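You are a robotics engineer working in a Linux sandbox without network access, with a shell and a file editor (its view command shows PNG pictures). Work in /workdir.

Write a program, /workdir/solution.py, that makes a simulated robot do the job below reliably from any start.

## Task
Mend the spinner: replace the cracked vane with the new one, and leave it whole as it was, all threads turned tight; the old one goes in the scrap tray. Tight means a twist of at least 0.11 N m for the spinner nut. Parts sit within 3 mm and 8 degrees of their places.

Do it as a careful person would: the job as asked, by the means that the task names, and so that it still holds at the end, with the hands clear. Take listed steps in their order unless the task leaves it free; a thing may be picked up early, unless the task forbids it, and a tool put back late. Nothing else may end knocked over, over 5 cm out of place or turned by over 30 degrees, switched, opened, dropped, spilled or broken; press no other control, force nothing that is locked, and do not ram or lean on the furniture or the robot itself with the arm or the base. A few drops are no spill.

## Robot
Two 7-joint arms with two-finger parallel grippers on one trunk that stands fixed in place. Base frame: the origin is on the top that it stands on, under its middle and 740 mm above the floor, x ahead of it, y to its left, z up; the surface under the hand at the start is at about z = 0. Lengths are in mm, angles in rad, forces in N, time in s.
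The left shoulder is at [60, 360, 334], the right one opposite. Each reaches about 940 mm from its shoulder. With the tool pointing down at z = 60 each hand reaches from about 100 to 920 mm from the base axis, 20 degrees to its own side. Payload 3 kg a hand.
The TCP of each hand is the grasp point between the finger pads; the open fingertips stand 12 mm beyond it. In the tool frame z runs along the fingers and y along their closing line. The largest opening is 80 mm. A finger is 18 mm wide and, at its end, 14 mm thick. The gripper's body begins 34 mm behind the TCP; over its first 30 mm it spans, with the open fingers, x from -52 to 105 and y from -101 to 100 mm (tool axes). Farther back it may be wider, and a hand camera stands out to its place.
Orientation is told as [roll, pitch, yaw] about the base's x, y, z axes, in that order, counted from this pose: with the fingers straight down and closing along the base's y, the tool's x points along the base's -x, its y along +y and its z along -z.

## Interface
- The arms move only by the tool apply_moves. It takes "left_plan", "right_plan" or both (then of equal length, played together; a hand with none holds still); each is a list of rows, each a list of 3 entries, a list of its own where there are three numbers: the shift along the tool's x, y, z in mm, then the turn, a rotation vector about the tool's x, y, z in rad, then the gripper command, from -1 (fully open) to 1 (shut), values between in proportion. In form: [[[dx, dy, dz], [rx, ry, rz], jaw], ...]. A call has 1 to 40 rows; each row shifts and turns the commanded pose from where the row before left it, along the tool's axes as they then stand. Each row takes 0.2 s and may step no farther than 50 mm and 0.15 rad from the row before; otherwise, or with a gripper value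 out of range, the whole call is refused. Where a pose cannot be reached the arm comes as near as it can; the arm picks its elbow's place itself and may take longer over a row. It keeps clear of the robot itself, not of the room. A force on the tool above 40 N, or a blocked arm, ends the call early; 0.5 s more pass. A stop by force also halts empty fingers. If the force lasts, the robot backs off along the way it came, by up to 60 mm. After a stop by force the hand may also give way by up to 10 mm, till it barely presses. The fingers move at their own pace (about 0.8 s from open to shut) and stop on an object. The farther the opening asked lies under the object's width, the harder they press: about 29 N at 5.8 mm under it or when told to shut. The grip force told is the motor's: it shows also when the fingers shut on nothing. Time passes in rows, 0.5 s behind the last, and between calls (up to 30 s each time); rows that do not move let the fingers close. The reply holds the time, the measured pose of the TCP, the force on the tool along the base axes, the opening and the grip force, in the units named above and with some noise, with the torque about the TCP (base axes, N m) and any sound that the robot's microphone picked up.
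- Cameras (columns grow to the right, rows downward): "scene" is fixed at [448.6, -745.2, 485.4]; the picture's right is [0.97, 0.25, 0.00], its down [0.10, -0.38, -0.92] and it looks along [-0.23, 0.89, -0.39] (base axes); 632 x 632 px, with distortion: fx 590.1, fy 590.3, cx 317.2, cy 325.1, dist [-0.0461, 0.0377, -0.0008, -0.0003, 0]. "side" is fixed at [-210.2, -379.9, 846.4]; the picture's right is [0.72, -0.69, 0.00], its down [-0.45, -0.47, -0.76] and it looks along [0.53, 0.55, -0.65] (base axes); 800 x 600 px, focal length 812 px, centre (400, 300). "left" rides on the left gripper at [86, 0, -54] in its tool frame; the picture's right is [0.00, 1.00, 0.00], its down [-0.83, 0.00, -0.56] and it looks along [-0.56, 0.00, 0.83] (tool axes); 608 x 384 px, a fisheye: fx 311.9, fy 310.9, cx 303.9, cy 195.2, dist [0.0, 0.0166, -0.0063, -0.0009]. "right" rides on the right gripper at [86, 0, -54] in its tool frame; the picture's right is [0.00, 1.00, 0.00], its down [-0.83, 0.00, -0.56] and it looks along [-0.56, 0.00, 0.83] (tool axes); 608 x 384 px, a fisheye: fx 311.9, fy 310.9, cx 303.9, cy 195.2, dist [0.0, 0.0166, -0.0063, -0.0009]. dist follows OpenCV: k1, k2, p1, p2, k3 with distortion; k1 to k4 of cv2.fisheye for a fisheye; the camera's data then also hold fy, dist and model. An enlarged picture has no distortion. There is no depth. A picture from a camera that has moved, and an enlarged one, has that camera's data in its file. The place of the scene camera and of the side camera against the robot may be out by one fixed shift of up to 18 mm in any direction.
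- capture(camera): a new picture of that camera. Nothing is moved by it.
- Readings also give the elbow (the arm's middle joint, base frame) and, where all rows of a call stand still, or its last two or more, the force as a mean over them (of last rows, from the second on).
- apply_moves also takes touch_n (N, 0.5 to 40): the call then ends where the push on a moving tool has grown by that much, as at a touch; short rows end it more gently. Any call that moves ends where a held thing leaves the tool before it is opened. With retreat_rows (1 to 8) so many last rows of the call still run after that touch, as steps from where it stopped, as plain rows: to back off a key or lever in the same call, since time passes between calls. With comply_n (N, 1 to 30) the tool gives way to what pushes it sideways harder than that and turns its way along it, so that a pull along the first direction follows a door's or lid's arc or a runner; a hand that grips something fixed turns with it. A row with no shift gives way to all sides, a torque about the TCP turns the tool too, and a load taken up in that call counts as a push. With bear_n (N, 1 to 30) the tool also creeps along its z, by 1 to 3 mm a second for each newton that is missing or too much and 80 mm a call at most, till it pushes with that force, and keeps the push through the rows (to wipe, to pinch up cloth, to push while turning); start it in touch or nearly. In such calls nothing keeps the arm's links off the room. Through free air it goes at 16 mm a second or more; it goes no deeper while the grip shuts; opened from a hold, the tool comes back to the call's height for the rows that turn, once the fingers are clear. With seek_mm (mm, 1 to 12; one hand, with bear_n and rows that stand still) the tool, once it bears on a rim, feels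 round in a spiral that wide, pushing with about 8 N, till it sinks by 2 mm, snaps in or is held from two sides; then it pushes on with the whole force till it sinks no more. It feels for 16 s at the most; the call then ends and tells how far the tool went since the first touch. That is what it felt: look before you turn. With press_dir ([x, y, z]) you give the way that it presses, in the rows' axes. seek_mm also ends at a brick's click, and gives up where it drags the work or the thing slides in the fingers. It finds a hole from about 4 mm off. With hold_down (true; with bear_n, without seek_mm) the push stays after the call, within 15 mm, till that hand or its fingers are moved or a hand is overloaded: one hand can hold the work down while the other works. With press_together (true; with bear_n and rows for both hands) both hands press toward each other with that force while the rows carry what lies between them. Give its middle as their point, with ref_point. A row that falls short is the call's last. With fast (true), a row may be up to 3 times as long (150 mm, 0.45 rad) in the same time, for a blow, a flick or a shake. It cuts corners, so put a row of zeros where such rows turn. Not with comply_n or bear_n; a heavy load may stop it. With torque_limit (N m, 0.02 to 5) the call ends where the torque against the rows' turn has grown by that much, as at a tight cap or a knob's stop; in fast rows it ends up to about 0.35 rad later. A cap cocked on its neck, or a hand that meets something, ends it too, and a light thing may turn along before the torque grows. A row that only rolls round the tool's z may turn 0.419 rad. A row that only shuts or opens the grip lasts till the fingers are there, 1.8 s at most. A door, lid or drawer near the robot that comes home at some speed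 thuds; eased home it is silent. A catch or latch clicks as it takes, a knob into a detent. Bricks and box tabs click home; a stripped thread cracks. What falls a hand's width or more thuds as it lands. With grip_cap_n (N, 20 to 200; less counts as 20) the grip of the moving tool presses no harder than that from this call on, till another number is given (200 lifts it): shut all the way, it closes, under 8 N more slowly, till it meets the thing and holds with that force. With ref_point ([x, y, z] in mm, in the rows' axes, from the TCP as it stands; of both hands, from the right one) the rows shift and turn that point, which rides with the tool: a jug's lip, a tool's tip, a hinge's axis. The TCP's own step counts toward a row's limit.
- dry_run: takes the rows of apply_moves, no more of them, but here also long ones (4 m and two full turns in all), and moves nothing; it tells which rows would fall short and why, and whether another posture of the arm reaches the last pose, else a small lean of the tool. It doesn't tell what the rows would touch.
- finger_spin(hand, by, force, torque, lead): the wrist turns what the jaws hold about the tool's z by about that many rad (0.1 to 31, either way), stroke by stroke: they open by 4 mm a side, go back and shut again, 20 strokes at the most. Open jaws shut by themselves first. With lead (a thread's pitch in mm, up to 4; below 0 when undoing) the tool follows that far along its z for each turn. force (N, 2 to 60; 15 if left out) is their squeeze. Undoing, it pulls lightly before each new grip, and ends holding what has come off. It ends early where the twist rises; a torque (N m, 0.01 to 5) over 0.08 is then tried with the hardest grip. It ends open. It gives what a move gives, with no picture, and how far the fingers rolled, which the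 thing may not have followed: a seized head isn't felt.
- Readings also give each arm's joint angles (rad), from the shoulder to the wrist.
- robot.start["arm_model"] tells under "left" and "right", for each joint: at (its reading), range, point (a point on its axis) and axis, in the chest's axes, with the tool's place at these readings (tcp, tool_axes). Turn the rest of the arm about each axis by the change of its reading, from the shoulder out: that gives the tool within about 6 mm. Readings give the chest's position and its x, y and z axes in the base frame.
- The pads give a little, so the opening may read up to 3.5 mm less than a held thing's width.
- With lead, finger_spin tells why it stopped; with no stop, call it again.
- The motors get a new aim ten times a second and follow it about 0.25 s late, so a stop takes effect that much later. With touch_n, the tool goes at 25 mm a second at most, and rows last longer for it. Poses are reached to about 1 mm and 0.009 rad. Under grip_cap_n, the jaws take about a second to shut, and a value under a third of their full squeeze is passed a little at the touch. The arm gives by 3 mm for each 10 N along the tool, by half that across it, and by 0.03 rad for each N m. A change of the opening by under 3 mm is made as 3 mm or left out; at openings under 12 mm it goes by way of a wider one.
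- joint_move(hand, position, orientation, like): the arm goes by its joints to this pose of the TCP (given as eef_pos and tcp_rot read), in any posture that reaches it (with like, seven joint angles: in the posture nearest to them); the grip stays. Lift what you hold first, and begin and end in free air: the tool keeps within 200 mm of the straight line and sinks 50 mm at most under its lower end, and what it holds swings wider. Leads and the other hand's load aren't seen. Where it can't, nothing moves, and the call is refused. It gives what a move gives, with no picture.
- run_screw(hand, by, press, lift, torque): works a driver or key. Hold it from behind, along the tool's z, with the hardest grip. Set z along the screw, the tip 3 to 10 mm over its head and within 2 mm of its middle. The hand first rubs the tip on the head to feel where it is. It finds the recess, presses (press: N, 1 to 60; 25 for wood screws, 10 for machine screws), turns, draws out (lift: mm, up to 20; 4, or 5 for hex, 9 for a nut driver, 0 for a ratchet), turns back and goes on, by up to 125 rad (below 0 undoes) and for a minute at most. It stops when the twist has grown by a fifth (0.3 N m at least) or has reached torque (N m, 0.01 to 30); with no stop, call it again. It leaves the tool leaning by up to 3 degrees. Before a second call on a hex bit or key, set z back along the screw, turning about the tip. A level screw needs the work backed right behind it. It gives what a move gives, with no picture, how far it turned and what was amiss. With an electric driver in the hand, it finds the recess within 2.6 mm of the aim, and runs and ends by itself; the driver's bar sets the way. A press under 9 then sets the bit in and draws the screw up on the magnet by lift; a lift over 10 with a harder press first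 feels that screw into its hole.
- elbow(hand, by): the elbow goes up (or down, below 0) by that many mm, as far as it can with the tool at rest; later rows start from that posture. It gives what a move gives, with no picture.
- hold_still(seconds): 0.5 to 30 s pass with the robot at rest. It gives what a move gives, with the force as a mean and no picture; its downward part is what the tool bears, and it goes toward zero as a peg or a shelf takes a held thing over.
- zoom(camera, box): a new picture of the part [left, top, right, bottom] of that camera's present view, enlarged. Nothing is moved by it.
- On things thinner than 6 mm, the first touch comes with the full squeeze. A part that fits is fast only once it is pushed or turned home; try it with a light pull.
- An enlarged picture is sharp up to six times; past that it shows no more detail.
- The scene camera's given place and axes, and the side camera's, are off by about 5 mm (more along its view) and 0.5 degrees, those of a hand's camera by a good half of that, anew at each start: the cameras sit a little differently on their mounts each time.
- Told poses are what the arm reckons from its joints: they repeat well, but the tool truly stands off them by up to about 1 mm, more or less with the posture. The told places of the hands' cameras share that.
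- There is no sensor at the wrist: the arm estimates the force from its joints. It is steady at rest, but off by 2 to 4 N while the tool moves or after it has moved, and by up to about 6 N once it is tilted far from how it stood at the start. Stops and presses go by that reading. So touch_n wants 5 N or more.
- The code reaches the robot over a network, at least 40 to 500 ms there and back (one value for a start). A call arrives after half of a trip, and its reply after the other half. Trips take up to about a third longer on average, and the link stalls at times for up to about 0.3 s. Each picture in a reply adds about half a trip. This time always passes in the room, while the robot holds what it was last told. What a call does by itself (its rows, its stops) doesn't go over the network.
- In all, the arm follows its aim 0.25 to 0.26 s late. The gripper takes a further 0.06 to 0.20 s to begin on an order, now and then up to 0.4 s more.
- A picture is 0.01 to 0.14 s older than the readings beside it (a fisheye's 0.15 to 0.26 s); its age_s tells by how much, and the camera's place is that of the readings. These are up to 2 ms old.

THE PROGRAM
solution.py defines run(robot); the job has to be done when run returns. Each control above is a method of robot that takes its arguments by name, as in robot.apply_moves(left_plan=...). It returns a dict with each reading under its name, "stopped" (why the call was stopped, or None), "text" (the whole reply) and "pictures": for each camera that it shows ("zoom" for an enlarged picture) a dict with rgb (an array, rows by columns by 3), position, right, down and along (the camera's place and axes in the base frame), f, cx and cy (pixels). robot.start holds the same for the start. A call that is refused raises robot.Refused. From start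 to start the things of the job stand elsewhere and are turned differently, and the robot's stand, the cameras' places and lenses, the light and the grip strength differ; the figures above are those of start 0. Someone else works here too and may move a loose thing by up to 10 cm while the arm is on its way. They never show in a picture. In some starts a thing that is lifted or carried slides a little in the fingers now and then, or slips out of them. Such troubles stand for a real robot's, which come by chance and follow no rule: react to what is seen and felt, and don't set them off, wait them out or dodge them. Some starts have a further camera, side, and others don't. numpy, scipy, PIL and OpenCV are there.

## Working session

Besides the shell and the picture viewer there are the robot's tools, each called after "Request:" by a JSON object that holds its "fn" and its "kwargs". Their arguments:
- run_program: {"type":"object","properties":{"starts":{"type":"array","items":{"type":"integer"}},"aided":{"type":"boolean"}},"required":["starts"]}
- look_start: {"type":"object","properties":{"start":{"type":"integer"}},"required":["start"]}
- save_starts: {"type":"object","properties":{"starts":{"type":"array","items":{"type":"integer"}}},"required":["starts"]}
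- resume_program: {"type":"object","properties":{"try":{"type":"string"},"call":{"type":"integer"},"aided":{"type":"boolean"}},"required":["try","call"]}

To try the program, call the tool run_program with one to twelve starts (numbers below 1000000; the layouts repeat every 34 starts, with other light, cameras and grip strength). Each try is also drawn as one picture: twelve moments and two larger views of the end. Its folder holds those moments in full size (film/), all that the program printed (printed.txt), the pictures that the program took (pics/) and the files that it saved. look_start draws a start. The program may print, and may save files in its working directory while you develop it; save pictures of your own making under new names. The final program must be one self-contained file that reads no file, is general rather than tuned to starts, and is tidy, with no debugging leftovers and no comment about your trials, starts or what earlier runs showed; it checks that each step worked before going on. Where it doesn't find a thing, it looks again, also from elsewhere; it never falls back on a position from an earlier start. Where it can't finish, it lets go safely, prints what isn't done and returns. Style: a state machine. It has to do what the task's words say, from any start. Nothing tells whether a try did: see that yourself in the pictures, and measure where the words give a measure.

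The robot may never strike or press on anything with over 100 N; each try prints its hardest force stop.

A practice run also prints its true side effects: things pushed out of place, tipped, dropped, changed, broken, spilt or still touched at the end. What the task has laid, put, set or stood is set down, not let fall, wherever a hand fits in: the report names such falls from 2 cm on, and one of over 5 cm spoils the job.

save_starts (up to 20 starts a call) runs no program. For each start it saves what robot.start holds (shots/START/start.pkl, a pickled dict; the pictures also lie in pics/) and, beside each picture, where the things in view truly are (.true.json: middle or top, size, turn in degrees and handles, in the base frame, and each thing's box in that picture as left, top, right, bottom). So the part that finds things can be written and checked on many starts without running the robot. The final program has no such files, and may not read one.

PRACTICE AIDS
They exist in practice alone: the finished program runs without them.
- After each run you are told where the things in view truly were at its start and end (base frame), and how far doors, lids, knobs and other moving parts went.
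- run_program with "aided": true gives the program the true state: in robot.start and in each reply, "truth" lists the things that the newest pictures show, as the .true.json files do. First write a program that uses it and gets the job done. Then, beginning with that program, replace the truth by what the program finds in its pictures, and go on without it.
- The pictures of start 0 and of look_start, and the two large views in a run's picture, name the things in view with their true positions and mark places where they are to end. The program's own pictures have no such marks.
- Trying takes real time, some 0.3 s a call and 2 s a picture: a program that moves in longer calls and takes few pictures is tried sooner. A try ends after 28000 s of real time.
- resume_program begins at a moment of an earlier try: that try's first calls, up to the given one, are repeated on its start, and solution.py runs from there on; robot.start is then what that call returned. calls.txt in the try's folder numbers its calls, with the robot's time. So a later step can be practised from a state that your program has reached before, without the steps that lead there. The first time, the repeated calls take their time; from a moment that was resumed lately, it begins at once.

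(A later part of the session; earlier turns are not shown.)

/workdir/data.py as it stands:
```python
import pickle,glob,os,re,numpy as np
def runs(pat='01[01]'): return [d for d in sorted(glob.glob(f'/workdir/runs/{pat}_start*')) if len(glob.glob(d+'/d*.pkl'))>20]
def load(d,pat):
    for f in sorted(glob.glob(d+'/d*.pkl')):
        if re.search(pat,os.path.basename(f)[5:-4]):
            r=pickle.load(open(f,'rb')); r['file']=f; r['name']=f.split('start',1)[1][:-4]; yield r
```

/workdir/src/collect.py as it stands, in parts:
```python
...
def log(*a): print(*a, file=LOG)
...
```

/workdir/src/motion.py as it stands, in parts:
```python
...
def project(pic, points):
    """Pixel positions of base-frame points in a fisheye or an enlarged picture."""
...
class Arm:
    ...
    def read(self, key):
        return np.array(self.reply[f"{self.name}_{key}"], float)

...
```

```bash
cd /workdir && cat > src/view.py <<'E'


class View:
    """A picture together with the place of its camera."""

    def __init__(self, pic, shift=0.0):
        self.pic = dict(pic, position=np.array(pic["position"], float) + shift)
        self.eye = self.pic["position"]
        self.log = np.log(pic["rgb"].astype(np.float32) + 12)

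    def pixels(self, points):
        return project(self.pic, points)

    def scale(self, point):
        """Pixels for each millimetre at that point."""
        return self.pic["f"] / np.linalg.norm(point - self.eye)

    def sample(self, image, pixels, outside=np.nan):
        pixels = pixels.astype(np.float32)
        return cv2.remap(image, pixels[..., 0], pixels[..., 1], cv2.INTER_LINEAR, borderValue=(outside,) * 4)

    def fit(self, points, tangents, modes, spans, steps, faint=0.12, dark_inside=False):
        """Slide an outline over the picture, coarse to fine, till it lies on edges.

        The outline moves along `modes`, each by at most about its span. Gives the amounts
        and the edge strength (0 to 1) at each of its points."""
        modes = np.array([np.broadcast_to(mode, points.shape) for mode in modes])
        along = self.pixels(points + 0.1 * tangents) - self.pixels(points)
        normals = along[:, ::-1] * [1, -1] / np.linalg.norm(along, axis=1)[:, None]
        best = np.zeros(len(modes))
        for step in steps:
            blur = max(0.7, 0.6 * step * self.scale(points.mean(0)))
            image = cv2.GaussianBlur(self.log, (0, 0), blur)
            counts = [int(np.ceil(span / step)) for span in spans]
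            grid = best + step * (np.indices([2 * n + 1 for n in counts]).reshape(len(counts), -1).T - counts)
            pixels = self.pixels(points + np.tensordot(grid, modes, 1))
            jump = self.sample(image, pixels + blur * normals) - self.sample(image, pixels - blur * normals)
            jump = np.nan_to_num(jump)
            jump = np.maximum(jump.mean(2), 0) if dark_inside else np.sqrt((jump ** 2).mean(2))
            strength = jump ** 2 / (jump ** 2 + faint ** 2)
            winner = np.argmax((strength + 0.3 * np.minimum(jump, 1)).mean(1))
            best, spans = grid[winner], [step] * len(modes)
        return best, strength[winner]
E
cat > vt.py <<'E'
exec(open('/workdir/src/motion.py').read()); exec(open('/workdir/src/view.py').read())
from data import *
def draw(v,pts,col=(0,0,255),im=None):
    im=np.ascontiguousarray(v.pic['rgb'][:,:,::-1]) if im is None else im
    for u in v.pixels(pts): cv2.circle(im,(int(u[0]*16),int(u[1]*16)),16,col,-1,cv2.LINE_AA,4)
    return im
def sheet(ims,cols,w,out='/workdir/my/s1.png'):
    rows=[]
    for i in range(0,len(ims),cols):
        r=[cv2.resize(x,(w,int(x.shape[0]*w/x.shape[1])),interpolation=cv2.INTER_AREA) for x in ims[i:i+cols]]
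        row=np.zeros((max(x.shape[0] for x in r),w*cols,3),np.uint8)
        for k,x in enumerate(r): row[:x.shape[0],k*w:k*w+w]=x
        rows.append(row)
    cv2.imwrite(out,np.vstack(rows))
def label(im,t,s=.8): cv2.putText(im,t,(4,int(26*s)),0,s,(0,0,255),2 if s>.6 else 1); return im
E
cat > t4.py <<'E'
from vt import *
# pad edges: (start, end) in the tool frame for the +y finger, ordered so that the pad lies on one side
def pad(a=9,z0=-7,z1=12,t=9.3,t2=7.5):
    return [([a,42,z1],[a,40+t-1,z1]),([a,40+t,z1-2],[a,40+t,z0+1]),([a-2,40+t2,z0],[-a+1,40+t2,z0]),([-a,40+t2-1,z0],[-a,41,z0])]
def outline(edges,side):
    P=np.concatenate([np.linspace(a,b,8) for a,b in edges])*[1,side,1]; T=np.concatenate([[np.subtract(b,a)]*8 for a,b in edges])*[1,side,1]*side
    return P,T/np.linalg.norm(T,axis=1)[:,None]
if __name__=='__main__':
  res=[];ims=[]
  for d in runs():
    rs=list(load(d,'^pad'))
    for k,r in enumerate(rs):
        v=View(r['pic']); side=(-1,1)[k%2]
        P,T=outline(pad(),side); P=r['p']+P@r['R'].T; T=T@r['R'].T
        b,s=v.fit(P,T,[r['R']@[.53,0,.85],r['R']@[0,1,0]],[4,4],[.5,.15],dark_inside=True,faint=.3)
        P=P+r['R']@([.53*b[0],b[1],.85*b[0]])
        # offset of every edge on its own
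        o=[]
        for e in range(4):
            m=[r['R']@x for x in ([0,0,1],[0,side,0],[0,side,0],[0,0,1])][e]
            o.append(v.fit(P[8*e:8*e+8],T[8*e:8*e+8],[m],[1.5],[.3,.05],dark_inside=True,faint=.5)[0][0]+[.85*b[0],side*b[1],side*b[1],.85*b[0]][e])
        res.append([*b,s.mean(),*o]); 
        if len(ims)<6: ims.append(draw(v,P))
  res=np.array(res); print(res[:12].round(2)); print(res.mean(0).round(2),res.std(0).round(2)); sheet(ims,3,400)
E
python3 t4.py
```

```text
[[ 1.65 -1.85  0.4   3.2   0.7   1.85  1.45]
 [ 2.   -2.    0.4   2.7  -3.4  -2.05  1.7 ]
 [-0.5  -2.65  0.39 -1.38  1.35  2.6  -0.38]
 [-0.35 -2.35  0.38  0.6  -3.4  -2.3  -0.25]
 [ 2.85  1.8   0.35  1.82 -3.45 -1.9   2.47]
 [ 3.15 -2.15  0.35  2.53 -3.95 -2.1   2.63]
 [ 0.65  2.    0.38 -0.35 -3.25 -2.    0.55]
 [ 0.35  2.7   0.39  0.65  1.5   2.7   0.25]
 [-1.7   0.35  0.37 -1.24 -1.65 -0.35 -1.54]
 [-1.5   0.5   0.35 -0.77 -0.95  0.5  -1.38]
 [-0.65  4.6   0.28 -0.45 -4.7  -3.15 -0.85]
 [-0.05 -0.8   0.3  -0.09 -0.8  -0.05  0.66]]
[ 0.36  0.36  0.35  0.22 -0.28  0.47  0.36] [2.13 2.24 0.05 2.01 2.42 2.32 1.86]
```

View /workdir/my/s1.png

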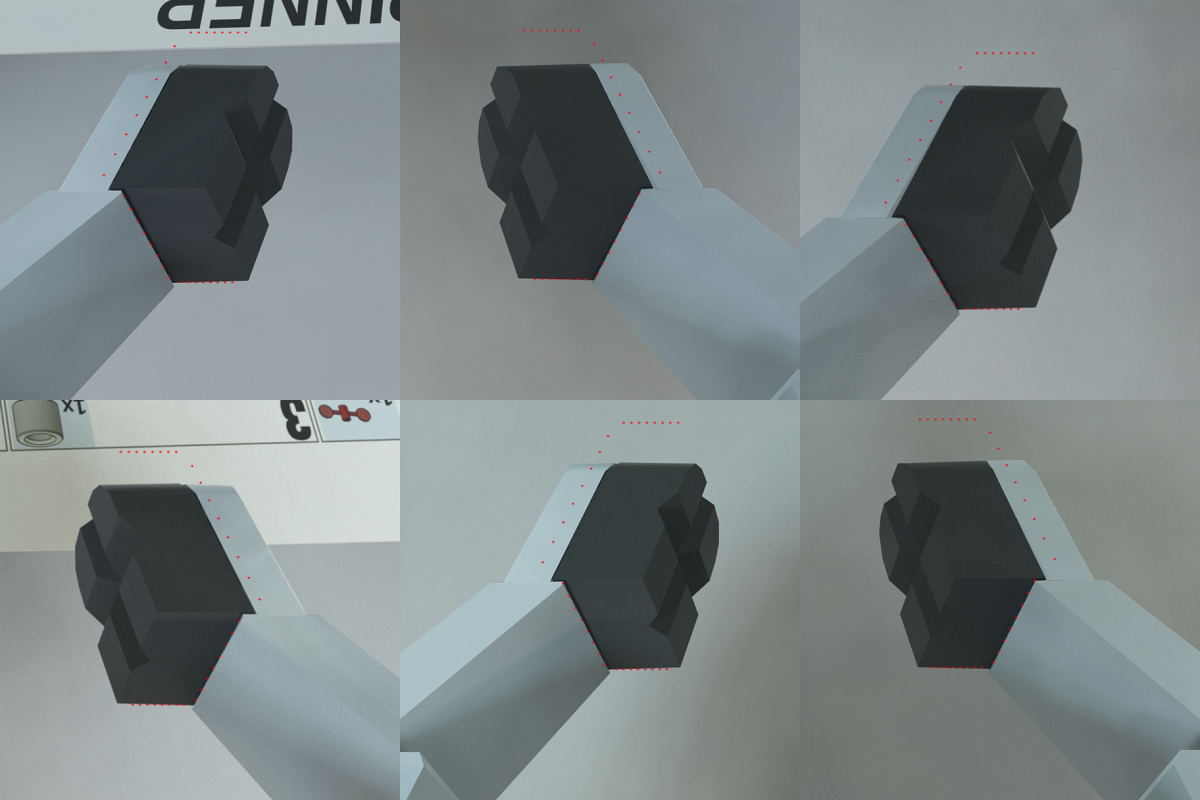

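```bash
cd /workdir && ls && ls src runs && cat src/motion.py && cat src/view.py
```

```text
a1.py
data.py
dsheet.py
e1.py
e2.py
e3.py
e4.py
e5.py
kin.py
lg.py
lib0.py
mock.py
my
pics
runs
sheet.py
shots
slides.py
solution.py
src
start0
t1.py
t2.py
t3.py
t4.py
vt.py
runs:
003_start0
004_start0
005_start0
006_start0
007_start0
008_start0
008_start1
008_start2
008_start3
009_start0
009_start2
010_start0
010_start1
010_start12
010_start17
010_start19
010_start2
010_start3
010_start9
011_start1
011_start10
011_start11
011_start13
011_start14
011_start15
011_start3
011_start4
011_start5
011_start6
011_start7
011_start8

src:
collect.py
motion.py
view.py
import cv2
import numpy as np
from scipy.spatial.transform import Rotation

UP = np.array([0.0, 0.0, 1.0])
rad = np.radians


def wrap(angle, period=2 * np.pi):
    return (angle + period / 2) % period - period / 2


def heading(yaw):
    return np.array([np.cos(yaw), np.sin(yaw), 0.0])


def tool_axes(yaw, tilt, roll=0.0):
    """Axes of a tool that points down but for a lean of `tilt` toward `yaw`."""
    return Rotation.from_euler("xyz", [roll, tilt, yaw]).as_matrix() @ np.diag([-1.0, 1.0, -1.0])


def project(pic, points):
    """Pixel positions of base-frame points in a fisheye or an enlarged picture."""
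    rel = np.asarray(points, float) - pic["position"]
    x, y, z = rel @ pic["right"], rel @ pic["down"], rel @ pic["along"]
    if pic.get("model") == "fisheye":
        r = np.hypot(x, y) + 1e-9
        angle = np.arctan2(r, z)
        scale = angle * np.polyval([*pic["dist"][::-1], 1.0], angle ** 2) / r
    else:
        scale = 1 / np.maximum(z, 1e-3)
    return np.stack([pic["cx"] + pic["f"] * x * scale, pic["cy"] + pic.get("fy", pic["f"]) * y * scale], -1)


class Arm:
    """One arm: keeps track of its commanded pose and turns poses into rows."""

    def __init__(self, robot, name):
        self.robot, self.name = robot, name
        self.side = 1 if name == "left" else -1
        self.shoulder = np.array([60.0, 360.0 * self.side, 334.0])
        self.reply = robot.start
        self.jaw = -1.0
        self.yaw = 0.0
        self.adopt()

    def read(self, key):
        return np.array(self.reply[f"{self.name}_{key}"], float)

    def measured(self):
        roll, tilt, yaw = self.read("tcp_rot")
        return self.read("eef_pos"), tool_axes(yaw, tilt, roll)

    def adopt(self):
        """Take the measured pose as the commanded one, as the robot does after a stop."""
        self.place, self.axes = self.measured()
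        _, self.tilt, yaw = self.read("tcp_rot")
        guess = self.bearing(self.place) + self.side * self.read("joint angles")[6]
        self.yaw = guess + wrap(yaw - guess)

    def bearing(self, place):
        return np.arctan2(place[1] - self.shoulder[1], place[0] - self.shoulder[0])

    def row(self, shift=(0, 0, 0), turn=(0, 0, 0)):
        """One row, rounded as the robot rounds it, and booked."""
        shift, turn = np.round(shift, 1), np.round(turn, 3)
        self.place = self.place + self.axes @ shift
        self.axes = self.axes @ Rotation.from_rotvec(turn).as_matrix()
        return [shift.tolist(), turn.tolist(), self.jaw]

    def rows_to(self, place, yaw=None, tilt=None, step=40.0):
        start = np.r_[self.place, self.yaw, self.tilt]
        end = np.r_[place, self.yaw if yaw is None else yaw, self.tilt if tilt is None else tilt]
        gap = end - start
        count = int(np.ceil(max(np.linalg.norm(gap[:3]) / step, np.linalg.norm(gap[3:]) / 0.125, 1)))
        rows = []
        for pose in np.linspace(start, end, count + 1)[1:]:
            turn = Rotation.from_matrix(self.axes.T @ tool_axes(*pose[3:])).as_rotvec()
            turn *= min(1.0, 0.145 / (np.linalg.norm(turn) + 1e-9))
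            rows.append(self.row(self.axes.T @ (pose[:3] - self.place), turn))
        self.yaw, self.tilt = end[3:]
        return rows

    def rows_turning(self, angle, lead=0.0, step=0.418):
        """Rows that turn the upright tool about the vertical and follow a thread of that lead."""
        count = int(np.ceil(abs(angle) / step))
        heights = self.place[2] + np.linspace(0, lead * angle / (2 * np.pi), count + 1)[1:]
        self.yaw += round(angle / count, 3) * count
        return [self.row((0, 0, self.place[2] - z), (0, 0, -angle / count)) for z in heights]

    def rows_gripping(self, opening):
        self.jaw = float(np.clip(1 - opening / 40, -1, 1))
        return [self.row()]

    def play(self, rows, free=True, **options):
        """Run rows; tells why they were stopped, if they were."""
        for first in range(0, len(rows), 40):
            self.reply = self.robot.apply_moves(**{self.name + "_plan": rows[first:first + 40]}, **options)
            if self.reply["stopped"]:
                self.adopt()
                return self.reply["stopped"]
        if free:
            place, axes = self.measured()
            error = Rotation.from_matrix(self.axes.T @ axes).as_rotvec()
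            if np.linalg.norm(place - self.place) < 3 and np.linalg.norm(error) < 0.02:
                self.place = (self.place + place) / 2
                self.axes = self.axes @ Rotation.from_rotvec(error / 2).as_matrix()
        return None

    def go(self, place, yaw=None, tilt=None, step=40.0, **options):
        return self.play(self.rows_to(place, yaw, tilt, step), **options)

    def rows_over(self, place, yaw, tilt, height):
        """Rows that rise to a safe height, cross over and sink to the place."""
        rows = []
        if self.place[2] < height - 1:
            rows += self.rows_to([*self.place[:2], height])
        rows += self.rows_to([*place[:2], max(height, place[2])], yaw, tilt)
        if place[2] < height - 1:
            rows += self.rows_to(place)
        return rows


class View:
    """A picture together with the place of its camera."""

    def __init__(self, pic, shift=0.0):
        self.pic = dict(pic, position=np.array(pic["position"], float) + shift)
        self.eye = self.pic["position"]
        self.log = np.log(pic["rgb"].astype(np.float32) + 12)

    def pixels(self, points):
        return project(self.pic, points)

    def scale(self, point):
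        """Pixels for each millimetre at that point."""
        return self.pic["f"] / np.linalg.norm(point - self.eye)

    def sample(self, image, pixels, outside=np.nan):
        pixels = pixels.astype(np.float32)
        return cv2.remap(image, pixels[..., 0], pixels[..., 1], cv2.INTER_LINEAR, borderValue=(outside,) * 4)

    def fit(self, points, tangents, modes, spans, steps, faint=0.12, dark_inside=False):
        """Slide an outline over the picture, coarse to fine, till it lies on edges.

        The outline moves along `modes`, each by at most about its span. Gives the amounts
        and the edge strength (0 to 1) at each of its points."""
        modes = np.array([np.broadcast_to(mode, points.shape) for mode in modes])
        along = self.pixels(points + 0.1 * tangents) - self.pixels(points)
        normals = along[:, ::-1] * [1, -1] / np.linalg.norm(along, axis=1)[:, None]
        best = np.zeros(len(modes))
        for step in steps:
            blur = max(0.7, 0.6 * step * self.scale(points.mean(0)))
            image = cv2.GaussianBlur(self.log, (0, 0), blur)
            counts = [int(np.ceil(span / step)) for span in spans]
            grid = best + step * (np.indices([2 * n + 1 for n in counts]).reshape(len(counts), -1).T - counts)
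            pixels = self.pixels(points + np.tensordot(grid, modes, 1))
            jump = self.sample(image, pixels + blur * normals) - self.sample(image, pixels - blur * normals)
            jump = np.nan_to_num(jump)
            jump = np.maximum(jump.mean(2), 0) if dark_inside else np.sqrt((jump ** 2).mean(2))
            strength = jump ** 2 / (jump ** 2 + faint ** 2)
            winner = np.argmax((strength + 0.3 * np.minimum(jump, 1)).mean(1))
            best, spans = grid[winner], [step] * len(modes)
        return best, strength[winner]
```

```bash
cd /workdir && cat src/collect.py && cat data.py vt.py t4.py
```

```text
import pickle, re
LOG = open('log.txt', 'w', buffering=1)
def log(*a): print(*a, file=LOG)
PARTS = dict(nut=(26, 14, 0, 13.4, 'spinner nut'), washer=(27.5, 9, 0, 13.4, 'thrust washer'), green=(21, 40, 45, 41, 'green vane'),
             spacer=(17.5, 14, 45, 16.5, 'vane spacer'), cracked=(21, 40, 45, 41, 'cracked vane'), new=(21, 40, 45, 41, 'new vane'))
SEAT = dict(nut=201, washer=190, green=150, spacer=136, cracked=96, new=96)
class Quit(Exception): pass
class Spy:
    def __init__(s, robot):
        s.robot, s.start, s.Refused = robot, robot.start, robot.Refused; s.T = {}; s.upd(robot.start); s.tag = ''; s.n = 0
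    def upd(s, r):
        out = []
        for t in r.get('truth', []):
            n = t['name']
            if n == 'scrap': t = dict(t, centre=t['top'], tilt=0); n = 'scrap tray'
            elif n == 'scrap tray': continue
            if 'centre' not in t or 'yaw' not in t: continue
            if n == 'vane spacer' and abs(t['centre'][2] - 89) < 2.5: n = 'low spacer'
            o = s.T.get(n)
            if o is None or np.abs(np.array(t['centre']) - o['shown'][:3]).max() > 1.1 or abs(t['yaw'] - o['shown'][3]) > 1.1 or abs(t['tilt'] - o['shown'][4]) > 0.9:
                t['shown'] = np.r_[t['centre'], t['yaw'], t['tilt']]; out.append(f"{n} {t['shown'].astype(int).tolist()}")
            else: t['shown'] = o['shown']
            s.T[n] = t
        return out
    def __getattr__(s, name):
        def call(**kw):
            r = getattr(s.robot, name)(**kw); s.n += 1
            moved = s.upd(r)
            h = 'left' if 'left_plan' in kw or kw.get('hand') == 'left' else 'right'
            if name == 'dry_run': log(f'#{s.n} dry', h, r['text'][:300].replace('\n', ' | '), {k: v for k, v in r.items() if k not in ('text', 'truth', 'pictures')})
            elif h + '_eef_pos' in r:
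                extra = [l for l in r['text'].split('\n') if not l.startswith(('left', 'right', 'chest', 'clock', 'head'))]
                log(f"#{s.n} {r['clock']:.1f} {h[0]} {s.tag}", r[h+'_eef_pos'], r[h+'_tcp_rot'], 'F', r[h+'_ft_force'], 'M', r[h+'_moment'][2], 'o', r[h+'_opening'], r[h+'_grip_force'], 'q', np.round(r[h+'_joint angles'], 1).tolist(), extra or '')
            if moved: log('      >>', '; '.join(moved))
            return r
        return call
class Job:
    def __init__(s, robot):
        s.robot = Spy(robot); s.T = s.robot.T; s.n = 0
        s.L, s.R = Arm(s.robot, 'left'), Arm(s.robot, 'right')
        s.mount = {}
        for a in (s.L, s.R):
            pic = robot.start['pictures'][a.name]; p, R = a.measured()
            s.mount[a.name] = dict(pic, position=R.T @ (pic['position'] - p), **{k: R.T @ pic[k] for k in ('right', 'down', 'along')})
    def tag(s, t): s.robot.tag = t
    def snap(s, arm, tag, P=None, half=30):
        p, R = arm.measured(); m = s.mount[arm.name]
        if P is None: r = s.robot.capture(camera=arm.name); pic = r['pictures'][arm.name]; box = None
        else:
            q = R.T @ (np.asarray(P) - p); u, v = project(m, q); h = max(50, m['f'] * np.arctan(half / np.linalg.norm(q - m['position'])))
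            box = [int(max(0, u-h)), int(max(0, v-h)), int(min(608, u+h)), int(min(384, v+h))]
            r = s.robot.zoom(camera=arm.name, box=box); pic = r['pictures']['zoom']
        pickle.dump(dict(tag=tag, arm=arm.name, pic=pic, box=box, truth=dict(s.T), seen=[t['name'] for t in r.get('truth', [])], p=p, R=R, opening=arm.read('opening')), open(f'd{s.n:03d}_{tag}.pkl', 'wb')); s.n += 1
    def where(s, part):
        t = s.T[PARTS[part][4]]; c = np.array(t['centre']); c[2] -= PARTS[part][1]/2
        return c, rad(t['yaw'])
    def axis(s): return np.array([*s.T['spinner foot']['centre'][:2], 0.])
    def tcp(s, part, c, az):
        w, h, tilt, gz, _ = PARTS[part]
        return c + gz*UP + heading(az) * (2 if tilt > 30 else 0), az, rad(tilt)
    def over(s, arm, p, az, tilt, z=290):
        s.tag('over'); st = arm.play(arm.rows_over(np.asarray(p, float), az, tilt, z))
        if st or np.linalg.norm(arm.read('eef_pos') - p) > 4: raise Quit(f'over failed {st}')
    def inhand(s, arm, part):
        c, _ = s.where(part); t = s.T[PARTS[part][4]]
        off = c - arm.read('eef_pos'); u = heading(arm.yaw); v = heading(arm.yaw + np.pi/2)
        log('      in hand', part, np.round([off @ u, off @ v, off[2]], 1), 'tilt', t['tilt'], 'relyaw', round(np.degrees(wrap(rad(t['yaw']) - arm.yaw, np.pi))))
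        if np.linalg.norm(off + PARTS[part][3]*UP) > 25:
            s.snap(arm, 'lost_' + part); s.robot.hold_still(seconds=2); s.snap(arm, 'lost_' + part); s.robot.capture(camera='scene')
            return None
        return off
    def pick(s, arm, part, az, on_rod):
        w, h = PARTS[part][:2]; vane = h > 30
        arm.jaw = 1 - (w + 14)/40
        for _ in range(3):
            c, yaw = s.where(part); p, az, tilt = s.tcp(part, c, az)
            hover = p + 50*UP
            if on_rod: hover[2] = 250
            s.over(arm, hover, az, tilt, 290 if np.linalg.norm((hover - arm.place)[:2]) > 20 else 0)
            s.snap(arm, 'full_' + part)
            s.snap(arm, 'hover_' + part, c + h*UP, 80 if vane else 30)
            if np.linalg.norm(s.where(part)[0] - c) < 3: break
        if s.T[PARTS[part][4]]['tilt'] > 10: raise Quit(part + ' lies')
        s.tag('down ' + part); arm.go(p, az, tilt, step=12, touch_n=12)
        s.snap(arm, 'at_' + part, c + h*UP, 25)
        s.tag('shut'); arm.play(arm.rows_gripping(0), free=False)
        if part == 'nut' and on_rod: s.unscrew(arm)
        top = 217 + 14 + PARTS[part][3] if on_rod else p[2] + 30
        s.tag('lift'); arm.go([*arm.place[:2], top], step=12, touch_n=15)
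        s.snap(arm, 'held_' + part, arm.place + (h - PARTS[part][3])*UP, 80 if vane else 25)
        if s.inhand(arm, part) is None: raise Lost(part)
        return wrap(s.where(part)[1] - arm.yaw)
    def unscrew(s, arm):
        s.tag('break'); arm.play(arm.rows_turning(.24, 1, .03), free=False)
        s.tag('undo'); arm.play(arm.rows_turning(4.76, 1), free=False)
        for k in range(7):
            arm.play(arm.rows_gripping(35) + arm.rows_turning(-5) + arm.rows_gripping(0) + arm.rows_turning(5, 1), free=False)
        s.snap(arm, 'undone', arm.place, 25)
        s.tag('pull'); arm.go(arm.place + 2*UP, free=False); s.inhand(arm, 'nut')
    def put(s, arm, part, c, az):
        p, az, tilt = s.tcp(part, c, az); h = PARTS[part][1]
        s.over(arm, p + 35*UP, az, tilt)
        s.snap(arm, 'full_carried_' + part)
        s.snap(arm, 'carried_' + part, arm.place + (h - PARTS[part][3])*UP, 80 if h > 30 else 25)
        off = s.inhand(arm, part)
        if off is None: raise Lost(part)
        s.tag('set'); arm.go(c - off - 1.0*UP, az, tilt, step=8, touch_n=10, free=False)
        s.tag('open'); arm.play(arm.rows_gripping(PARTS[part][0] + 14))
        s.tag('up'); arm.go(p + 50*UP, az, tilt, step=20)
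        s.snap(arm, 'put_' + part, c + h*UP, 80 if h > 30 else 30)
    def fit(s, arm, part, az):
        h = PARTS[part][1]
        for _ in range(3):
            S = s.axis()
            p, az, tilt = s.tcp(part, S + 232*UP, az)
            s.over(arm, p + (30*heading(az) if tilt else 0), az, tilt, 290 if np.linalg.norm((p - arm.place)[:2]) > 50 else 0)
            s.snap(arm, 'full_beside_' + part)
            s.snap(arm, 'beside_' + part, S + 217*UP, 30)
            if np.linalg.norm(S - s.axis()) < 3: break
        s.snap(arm, 'carried_' + part, arm.place + (h - PARTS[part][3])*UP, 80 if h > 30 else 25)
        off = s.inhand(arm, part)
        if off is None: raise Lost(part)
        s.tag('align'); arm.go(S + 222*UP - off, az, tilt, step=15)
        s.snap(arm, 'aligned_' + part, arm.place + (h - PARTS[part][3])*UP, 25)
        if part == 'nut':
            s.tag('on'); arm.go(S + 206.3*UP - off, az, tilt, step=4, touch_n=9, free=False)
            s.snap(arm, 'on_' + part, arm.place, 25)
            s.tag('do')
            for k in range(7):
                arm.play(arm.rows_turning(-5, 1) + arm.rows_gripping(35) + arm.rows_turning(5) + arm.rows_gripping(0), free=False)
            s.tag('do'); arm.play(arm.rows_turning(-2, 1), free=False)
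            s.snap(arm, 'spun', arm.place, 25)
            s.tag('spin'); arm.reply = s.robot.finger_spin(hand='right', by=2.5, lead=1.0, force=20, torque=0.2); arm.adopt()
            s.snap(arm, 'spun', arm.place, 25)
            s.tag('shut'); arm.play(arm.rows_gripping(0), free=False)
            for k in range(5): s.tag('more'); arm.play(arm.rows_turning(-.03, 0, .03) + [arm.row()]*2, free=False)
            s.snap(arm, 'spun', arm.place, 25)
        else:
            s.tag('on'); arm.go(S + (SEAT[part] - 1)*UP - off, az, tilt, step=12, touch_n=12, free=False)
            s.inhand(arm, part)
            s.snap(arm, 'on_' + part, S + (SEAT[part] + h)*UP, 25)
        s.tag('open'); arm.play(arm.rows_gripping(PARTS[part][0] + 14))
        s.tag('up'); arm.go([*arm.place[:2], 250], step=25)
        s.snap(arm, 'fitted_' + part, S + (SEAT[part] + h)*UP, 80 if h > 30 else 30)
    def rest(s, arm):
        s.tag('rest'); arm.play(arm.rows_over(np.array([400, 400*arm.side, 400.]), 0., rad(30), 300))
class Lost(Exception): pass
def retry(f):
    for k in range(3):
        try: return f(k == 0)
        except Lost as e: log('LOST', e)
    raise Quit('lost thrice')
def run(robot):
    try: job(robot)
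    except Quit as e: log('QUIT', e); print('QUIT', e)
def job(robot):
    j = Job(robot); L, R = j.L, j.R
    for a in (L, R):
        j.snap(a, 'start')
        for y in (-44, 44): j.snap(a, 'pad', a.place + a.axes @ [0, y, 2], 10)
    j.rest(L)
    j.snap(L, 'survey')
    keep = (R.place, R.axes, R.yaw, R.tilt); j.robot.dry_run(right_plan=R.rows_to([330, 40, 400], 0, rad(34))); R.place, R.axes, R.yaw, R.tilt = keep
    j.over(R, [330, 40, 400], 0, rad(34), 380)
    j.snap(R, 'survey')
    j.robot.capture(camera='scene')
    def normal(arm, want):
        S = j.axis(); yv = rad(j.T['spinner foot']['yaw'])
        cands = arm.bearing(S) + arm.side * rad(np.arange(-30, 71, 5))
        return min(cands, key=lambda z: abs(wrap(z - yv - np.pi/2, np.pi)) + 0.4*abs(z - arm.bearing(S) - arm.side*0.3))
    def on_rod(part): return np.linalg.norm((j.where(part)[0] - j.axis())[:2]) < 4
    tr = np.array(j.T['scrap tray']['centre'])
    spots = dict(nut=np.array([540, -345, 0.]), washer=np.array([485, -380, 0.]))
    azs = dict(nut=0.0, washer=0.0)
    def move(arm, part, az, spot, az2):
        def f(first):
            j.pick(arm, part, az, on_rod(part) if first else False); j.put(arm, part, spot, az2)
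        retry(f)
    move(R, 'nut', R.bearing(j.axis()) - 1.7, spots['nut'], azs['nut'])
    move(R, 'washer', R.bearing(j.axis()) - 1.0, spots['washer'], azs['washer'])
    j.rest(R)
    B = np.array(j.T['vane board']['centre']); B[2] = 9; bu = rad(j.T['vane board']['yaw']) + np.pi/2
    u, v = heading(bu), heading(bu + np.pi/2)
    spots.update(green=B + 115*u + 45*v, spacer=B + 40*u - 70*v); azs.update(green=bu + .25, spacer=bu + .15)
    az = normal(L, 0); delta = wrap(az - rad(j.T['spinner foot']['yaw']) - np.pi/2, np.pi); log('left az', np.degrees(az), 'delta', np.degrees(delta))
    move(L, 'green', az, spots['green'], azs['green'])
    move(L, 'spacer', az, spots['spacer'], azs['spacer'])
    j.rest(L)
    def scrap(first):
        rel = j.pick(R, 'cracked', normal(R, 0), on_rod('cracked'))
        tr = np.array(j.T['scrap tray']['centre']); tr[2] = 4
        azt = rad(-30) + np.clip(wrap(rad(j.T['scrap tray']['yaw']) - rel - rad(-30), np.pi), -.6, .25)
        j.put(R, 'cracked', tr, azt)
    retry(scrap)
    j.rest(R)
    def refit(arm, part, az1, az):
        def f(first):
            rel = j.pick(arm, part, az1() if callable(az1) else az1, False)
            j.fit(arm, part, az + wrap(rad(j.T['red vane']['yaw']) - rel - az, np.pi) if part in ('new', 'green') else az)
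        retry(f)
    refit(L, 'new', lambda: wrap(j.where('new')[1] + np.pi/2, np.pi) + max(delta, -.2), az)
    refit(L, 'spacer', azs['spacer'], az)
    refit(L, 'green', azs['green'], az)
    j.rest(L)
    refit(R, 'washer', 0., R.bearing(j.axis()) - 1.0)
    refit(R, 'nut', 0., R.bearing(j.axis()) + 3.2)
    j.over(R, [330, 40, 400], 0, rad(34), 300)
    j.snap(R, 'final')

import pickle,glob,os,re,numpy as np
def runs(pat='01[01]'): return [d for d in sorted(glob.glob(f'/workdir/runs/{pat}_start*')) if len(glob.glob(d+'/d*.pkl'))>20]
def load(d,pat):
    for f in sorted(glob.glob(d+'/d*.pkl')):
        if re.search(pat,os.path.basename(f)[5:-4]):
            r=pickle.load(open(f,'rb')); r['file']=f; r['name']=f.split('start',1)[1][:-4]; yield r
exec(open('/workdir/src/motion.py').read()); exec(open('/workdir/src/view.py').read())
from data import *
def draw(v,pts,col=(0,0,255),im=None):
    im=np.ascontiguousarray(v.pic['rgb'][:,:,::-1]) if im is None else im
    for u in v.pixels(pts): cv2.circle(im,(int(u[0]*16),int(u[1]*16)),16,col,-1,cv2.LINE_AA,4)
    return im
def sheet(ims,cols,w,out='/workdir/my/s1.png'):
    rows=[]
    for i in range(0,len(ims),cols):
        r=[cv2.resize(x,(w,int(x.shape[0]*w/x.shape[1])),interpolation=cv2.INTER_AREA) for x in ims[i:i+cols]]
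        row=np.zeros((max(x.shape[0] for x in r),w*cols,3),np.uint8)
        for k,x in enumerate(r): row[:x.shape[0],k*w:k*w+w]=x
        rows.append(row)
    cv2.imwrite(out,np.vstack(rows))
def label(im,t,s=.8): cv2.putText(im,t,(4,int(26*s)),0,s,(0,0,255),2 if s>.6 else 1); return im
from vt import *
# pad edges: (start, end) in the tool frame for the +y finger, ordered so that the pad lies on one side
def pad(a=9,z0=-7,z1=12,t=9.3,t2=7.5):
    return [([a,42,z1],[a,40+t-1,z1]),([a,40+t,z1-2],[a,40+t,z0+1]),([a-2,40+t2,z0],[-a+1,40+t2,z0]),([-a,40+t2-1,z0],[-a,41,z0])]
def outline(edges,side):
    P=np.concatenate([np.linspace(a,b,8) for a,b in edges])*[1,side,1]; T=np.concatenate([[np.subtract(b,a)]*8 for a,b in edges])*[1,side,1]*side
    return P,T/np.linalg.norm(T,axis=1)[:,None]
if __name__=='__main__':
  res=[];ims=[]
  for d in runs():
    rs=list(load(d,'^pad'))
    for k,r in enumerate(rs):
        v=View(r['pic']); side=(-1,1)[k%2]
        P,T=outline(pad(),side); P=r['p']+P@r['R'].T; T=T@r['R'].T
        b,s=v.fit(P,T,[r['R']@[.53,0,.85],r['R']@[0,1,0]],[4,4],[.5,.15],dark_inside=True,faint=.3)
        P=P+r['R']@([.53*b[0],b[1],.85*b[0]])
        # offset of every edge on its own
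        o=[]
        for e in range(4):
            m=[r['R']@x for x in ([0,0,1],[0,side,0],[0,side,0],[0,0,1])][e]
            o.append(v.fit(P[8*e:8*e+8],T[8*e:8*e+8],[m],[1.5],[.3,.05],dark_inside=True,faint=.5)[0][0]+[.85*b[0],side*b[1],side*b[1],.85*b[0]][e])
        res.append([*b,s.mean(),*o]); 
        if len(ims)<6: ims.append(draw(v,P))
  res=np.array(res); print(res[:12].round(2)); print(res.mean(0).round(2),res.std(0).round(2)); sheet(ims,3,400)
```

```bash
cd /workdir && ls runs/011_start7 | head -120 | tr '\n' ' '; cat dsheet.py; python3 dsheet.py my/s1.png 6 300 $(ls runs/011_start7/d*.pkl | head -36)
```

```text
calls.txt d000_start.pkl d001_pad.pkl d002_pad.pkl d003_start.pkl d004_pad.pkl d005_pad.pkl d006_survey.pkl d007_survey.pkl d008_full_nut.pkl d009_hover_nut.pkl d010_at_nut.pkl d011_undone.pkl d012_held_nut.pkl d013_full_carried_nut.pkl d014_carried_nut.pkl d015_put_nut.pkl d016_full_washer.pkl d017_hover_washer.pkl d018_at_washer.pkl d019_held_washer.pkl d020_full_carried_washer.pkl d021_carried_washer.pkl d022_put_washer.pkl d023_full_green.pkl d024_hover_green.pkl d025_at_green.pkl d026_held_green.pkl d027_full_carried_green.pkl d028_carried_green.pkl d029_put_green.pkl d030_full_spacer.pkl d031_hover_spacer.pkl d032_at_spacer.pkl d033_held_spacer.pkl d034_full_carried_spacer.pkl d035_carried_spacer.pkl d036_put_spacer.pkl d037_full_cracked.pkl d038_hover_cracked.pkl d039_at_cracked.pkl d040_held_cracked.pkl d041_full_carried_cracked.pkl d042_carried_cracked.pkl d043_put_cracked.pkl d044_full_new.pkl d045_hover_new.pkl d046_at_new.pkl d047_held_new.pkl d048_full_beside_new.pkl d049_beside_new.pkl d050_carried_new.pkl d051_aligned_new.pkl d052_on_new.pkl d053_fitted_new.pkl d054_full_spacer.pkl d055_hover_spacer.pkl d056_at_spacer.pkl d057_held_spacer.pkl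 d058_full_beside_spacer.pkl d059_beside_spacer.pkl d060_carried_spacer.pkl d061_aligned_spacer.pkl d062_on_spacer.pkl d063_fitted_spacer.pkl d064_full_green.pkl d065_hover_green.pkl d066_at_green.pkl d067_held_green.pkl d068_full_beside_green.pkl d069_beside_green.pkl d070_carried_green.pkl d071_aligned_green.pkl d072_on_green.pkl d073_fitted_green.pkl d074_full_washer.pkl d075_hover_washer.pkl d076_at_washer.pkl d077_held_washer.pkl d078_full_beside_washer.pkl d079_beside_washer.pkl d080_carried_washer.pkl d081_aligned_washer.pkl d082_on_washer.pkl d083_fitted_washer.pkl d084_full_nut.pkl d085_hover_nut.pkl d086_at_nut.pkl d087_held_nut.pkl d088_full_beside_nut.pkl d089_beside_nut.pkl d090_carried_nut.pkl d091_aligned_nut.pkl d092_on_nut.pkl d093_spun.pkl d094_spun.pkl d095_spun.pkl d096_fitted_nut.pkl d097_final.pkl film film.png log.txt pics printed.txt solution.py import sys,pickle,glob,cv2,numpy as np,os
out,cols,w=sys.argv[1],int(sys.argv[2]),int(sys.argv[3])
ims=[]
for f in sys.argv[4:]:
    d=pickle.load(open(f,'rb')); im=np.ascontiguousarray(d['pic']['rgb'][:,:,::-1]); h=int(im.shape[0]*w/max(im.shape[:2])); ww=int(im.shape[1]*w/max(im.shape[:2]))
    im=cv2.resize(im,(ww,h),interpolation=cv2.INTER_AREA); cv2.putText(im,f.split('start')[1].replace('.pkl','')[:26],(3,14),0,.5,(0,0,255),1); ims.append(im)
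rows=[]
for i in range(0,len(ims),cols):
    r=ims[i:i+cols]; H=max(x.shape[0] for x in r); row=np.zeros((H,w*cols,3),np.uint8)
    for k,x in enumerate(r): row[:x.shape[0],k*w:k*w+x.shape[1]]=x
    rows.append(row)
cv2.imwrite(out,np.vstack(rows))
```

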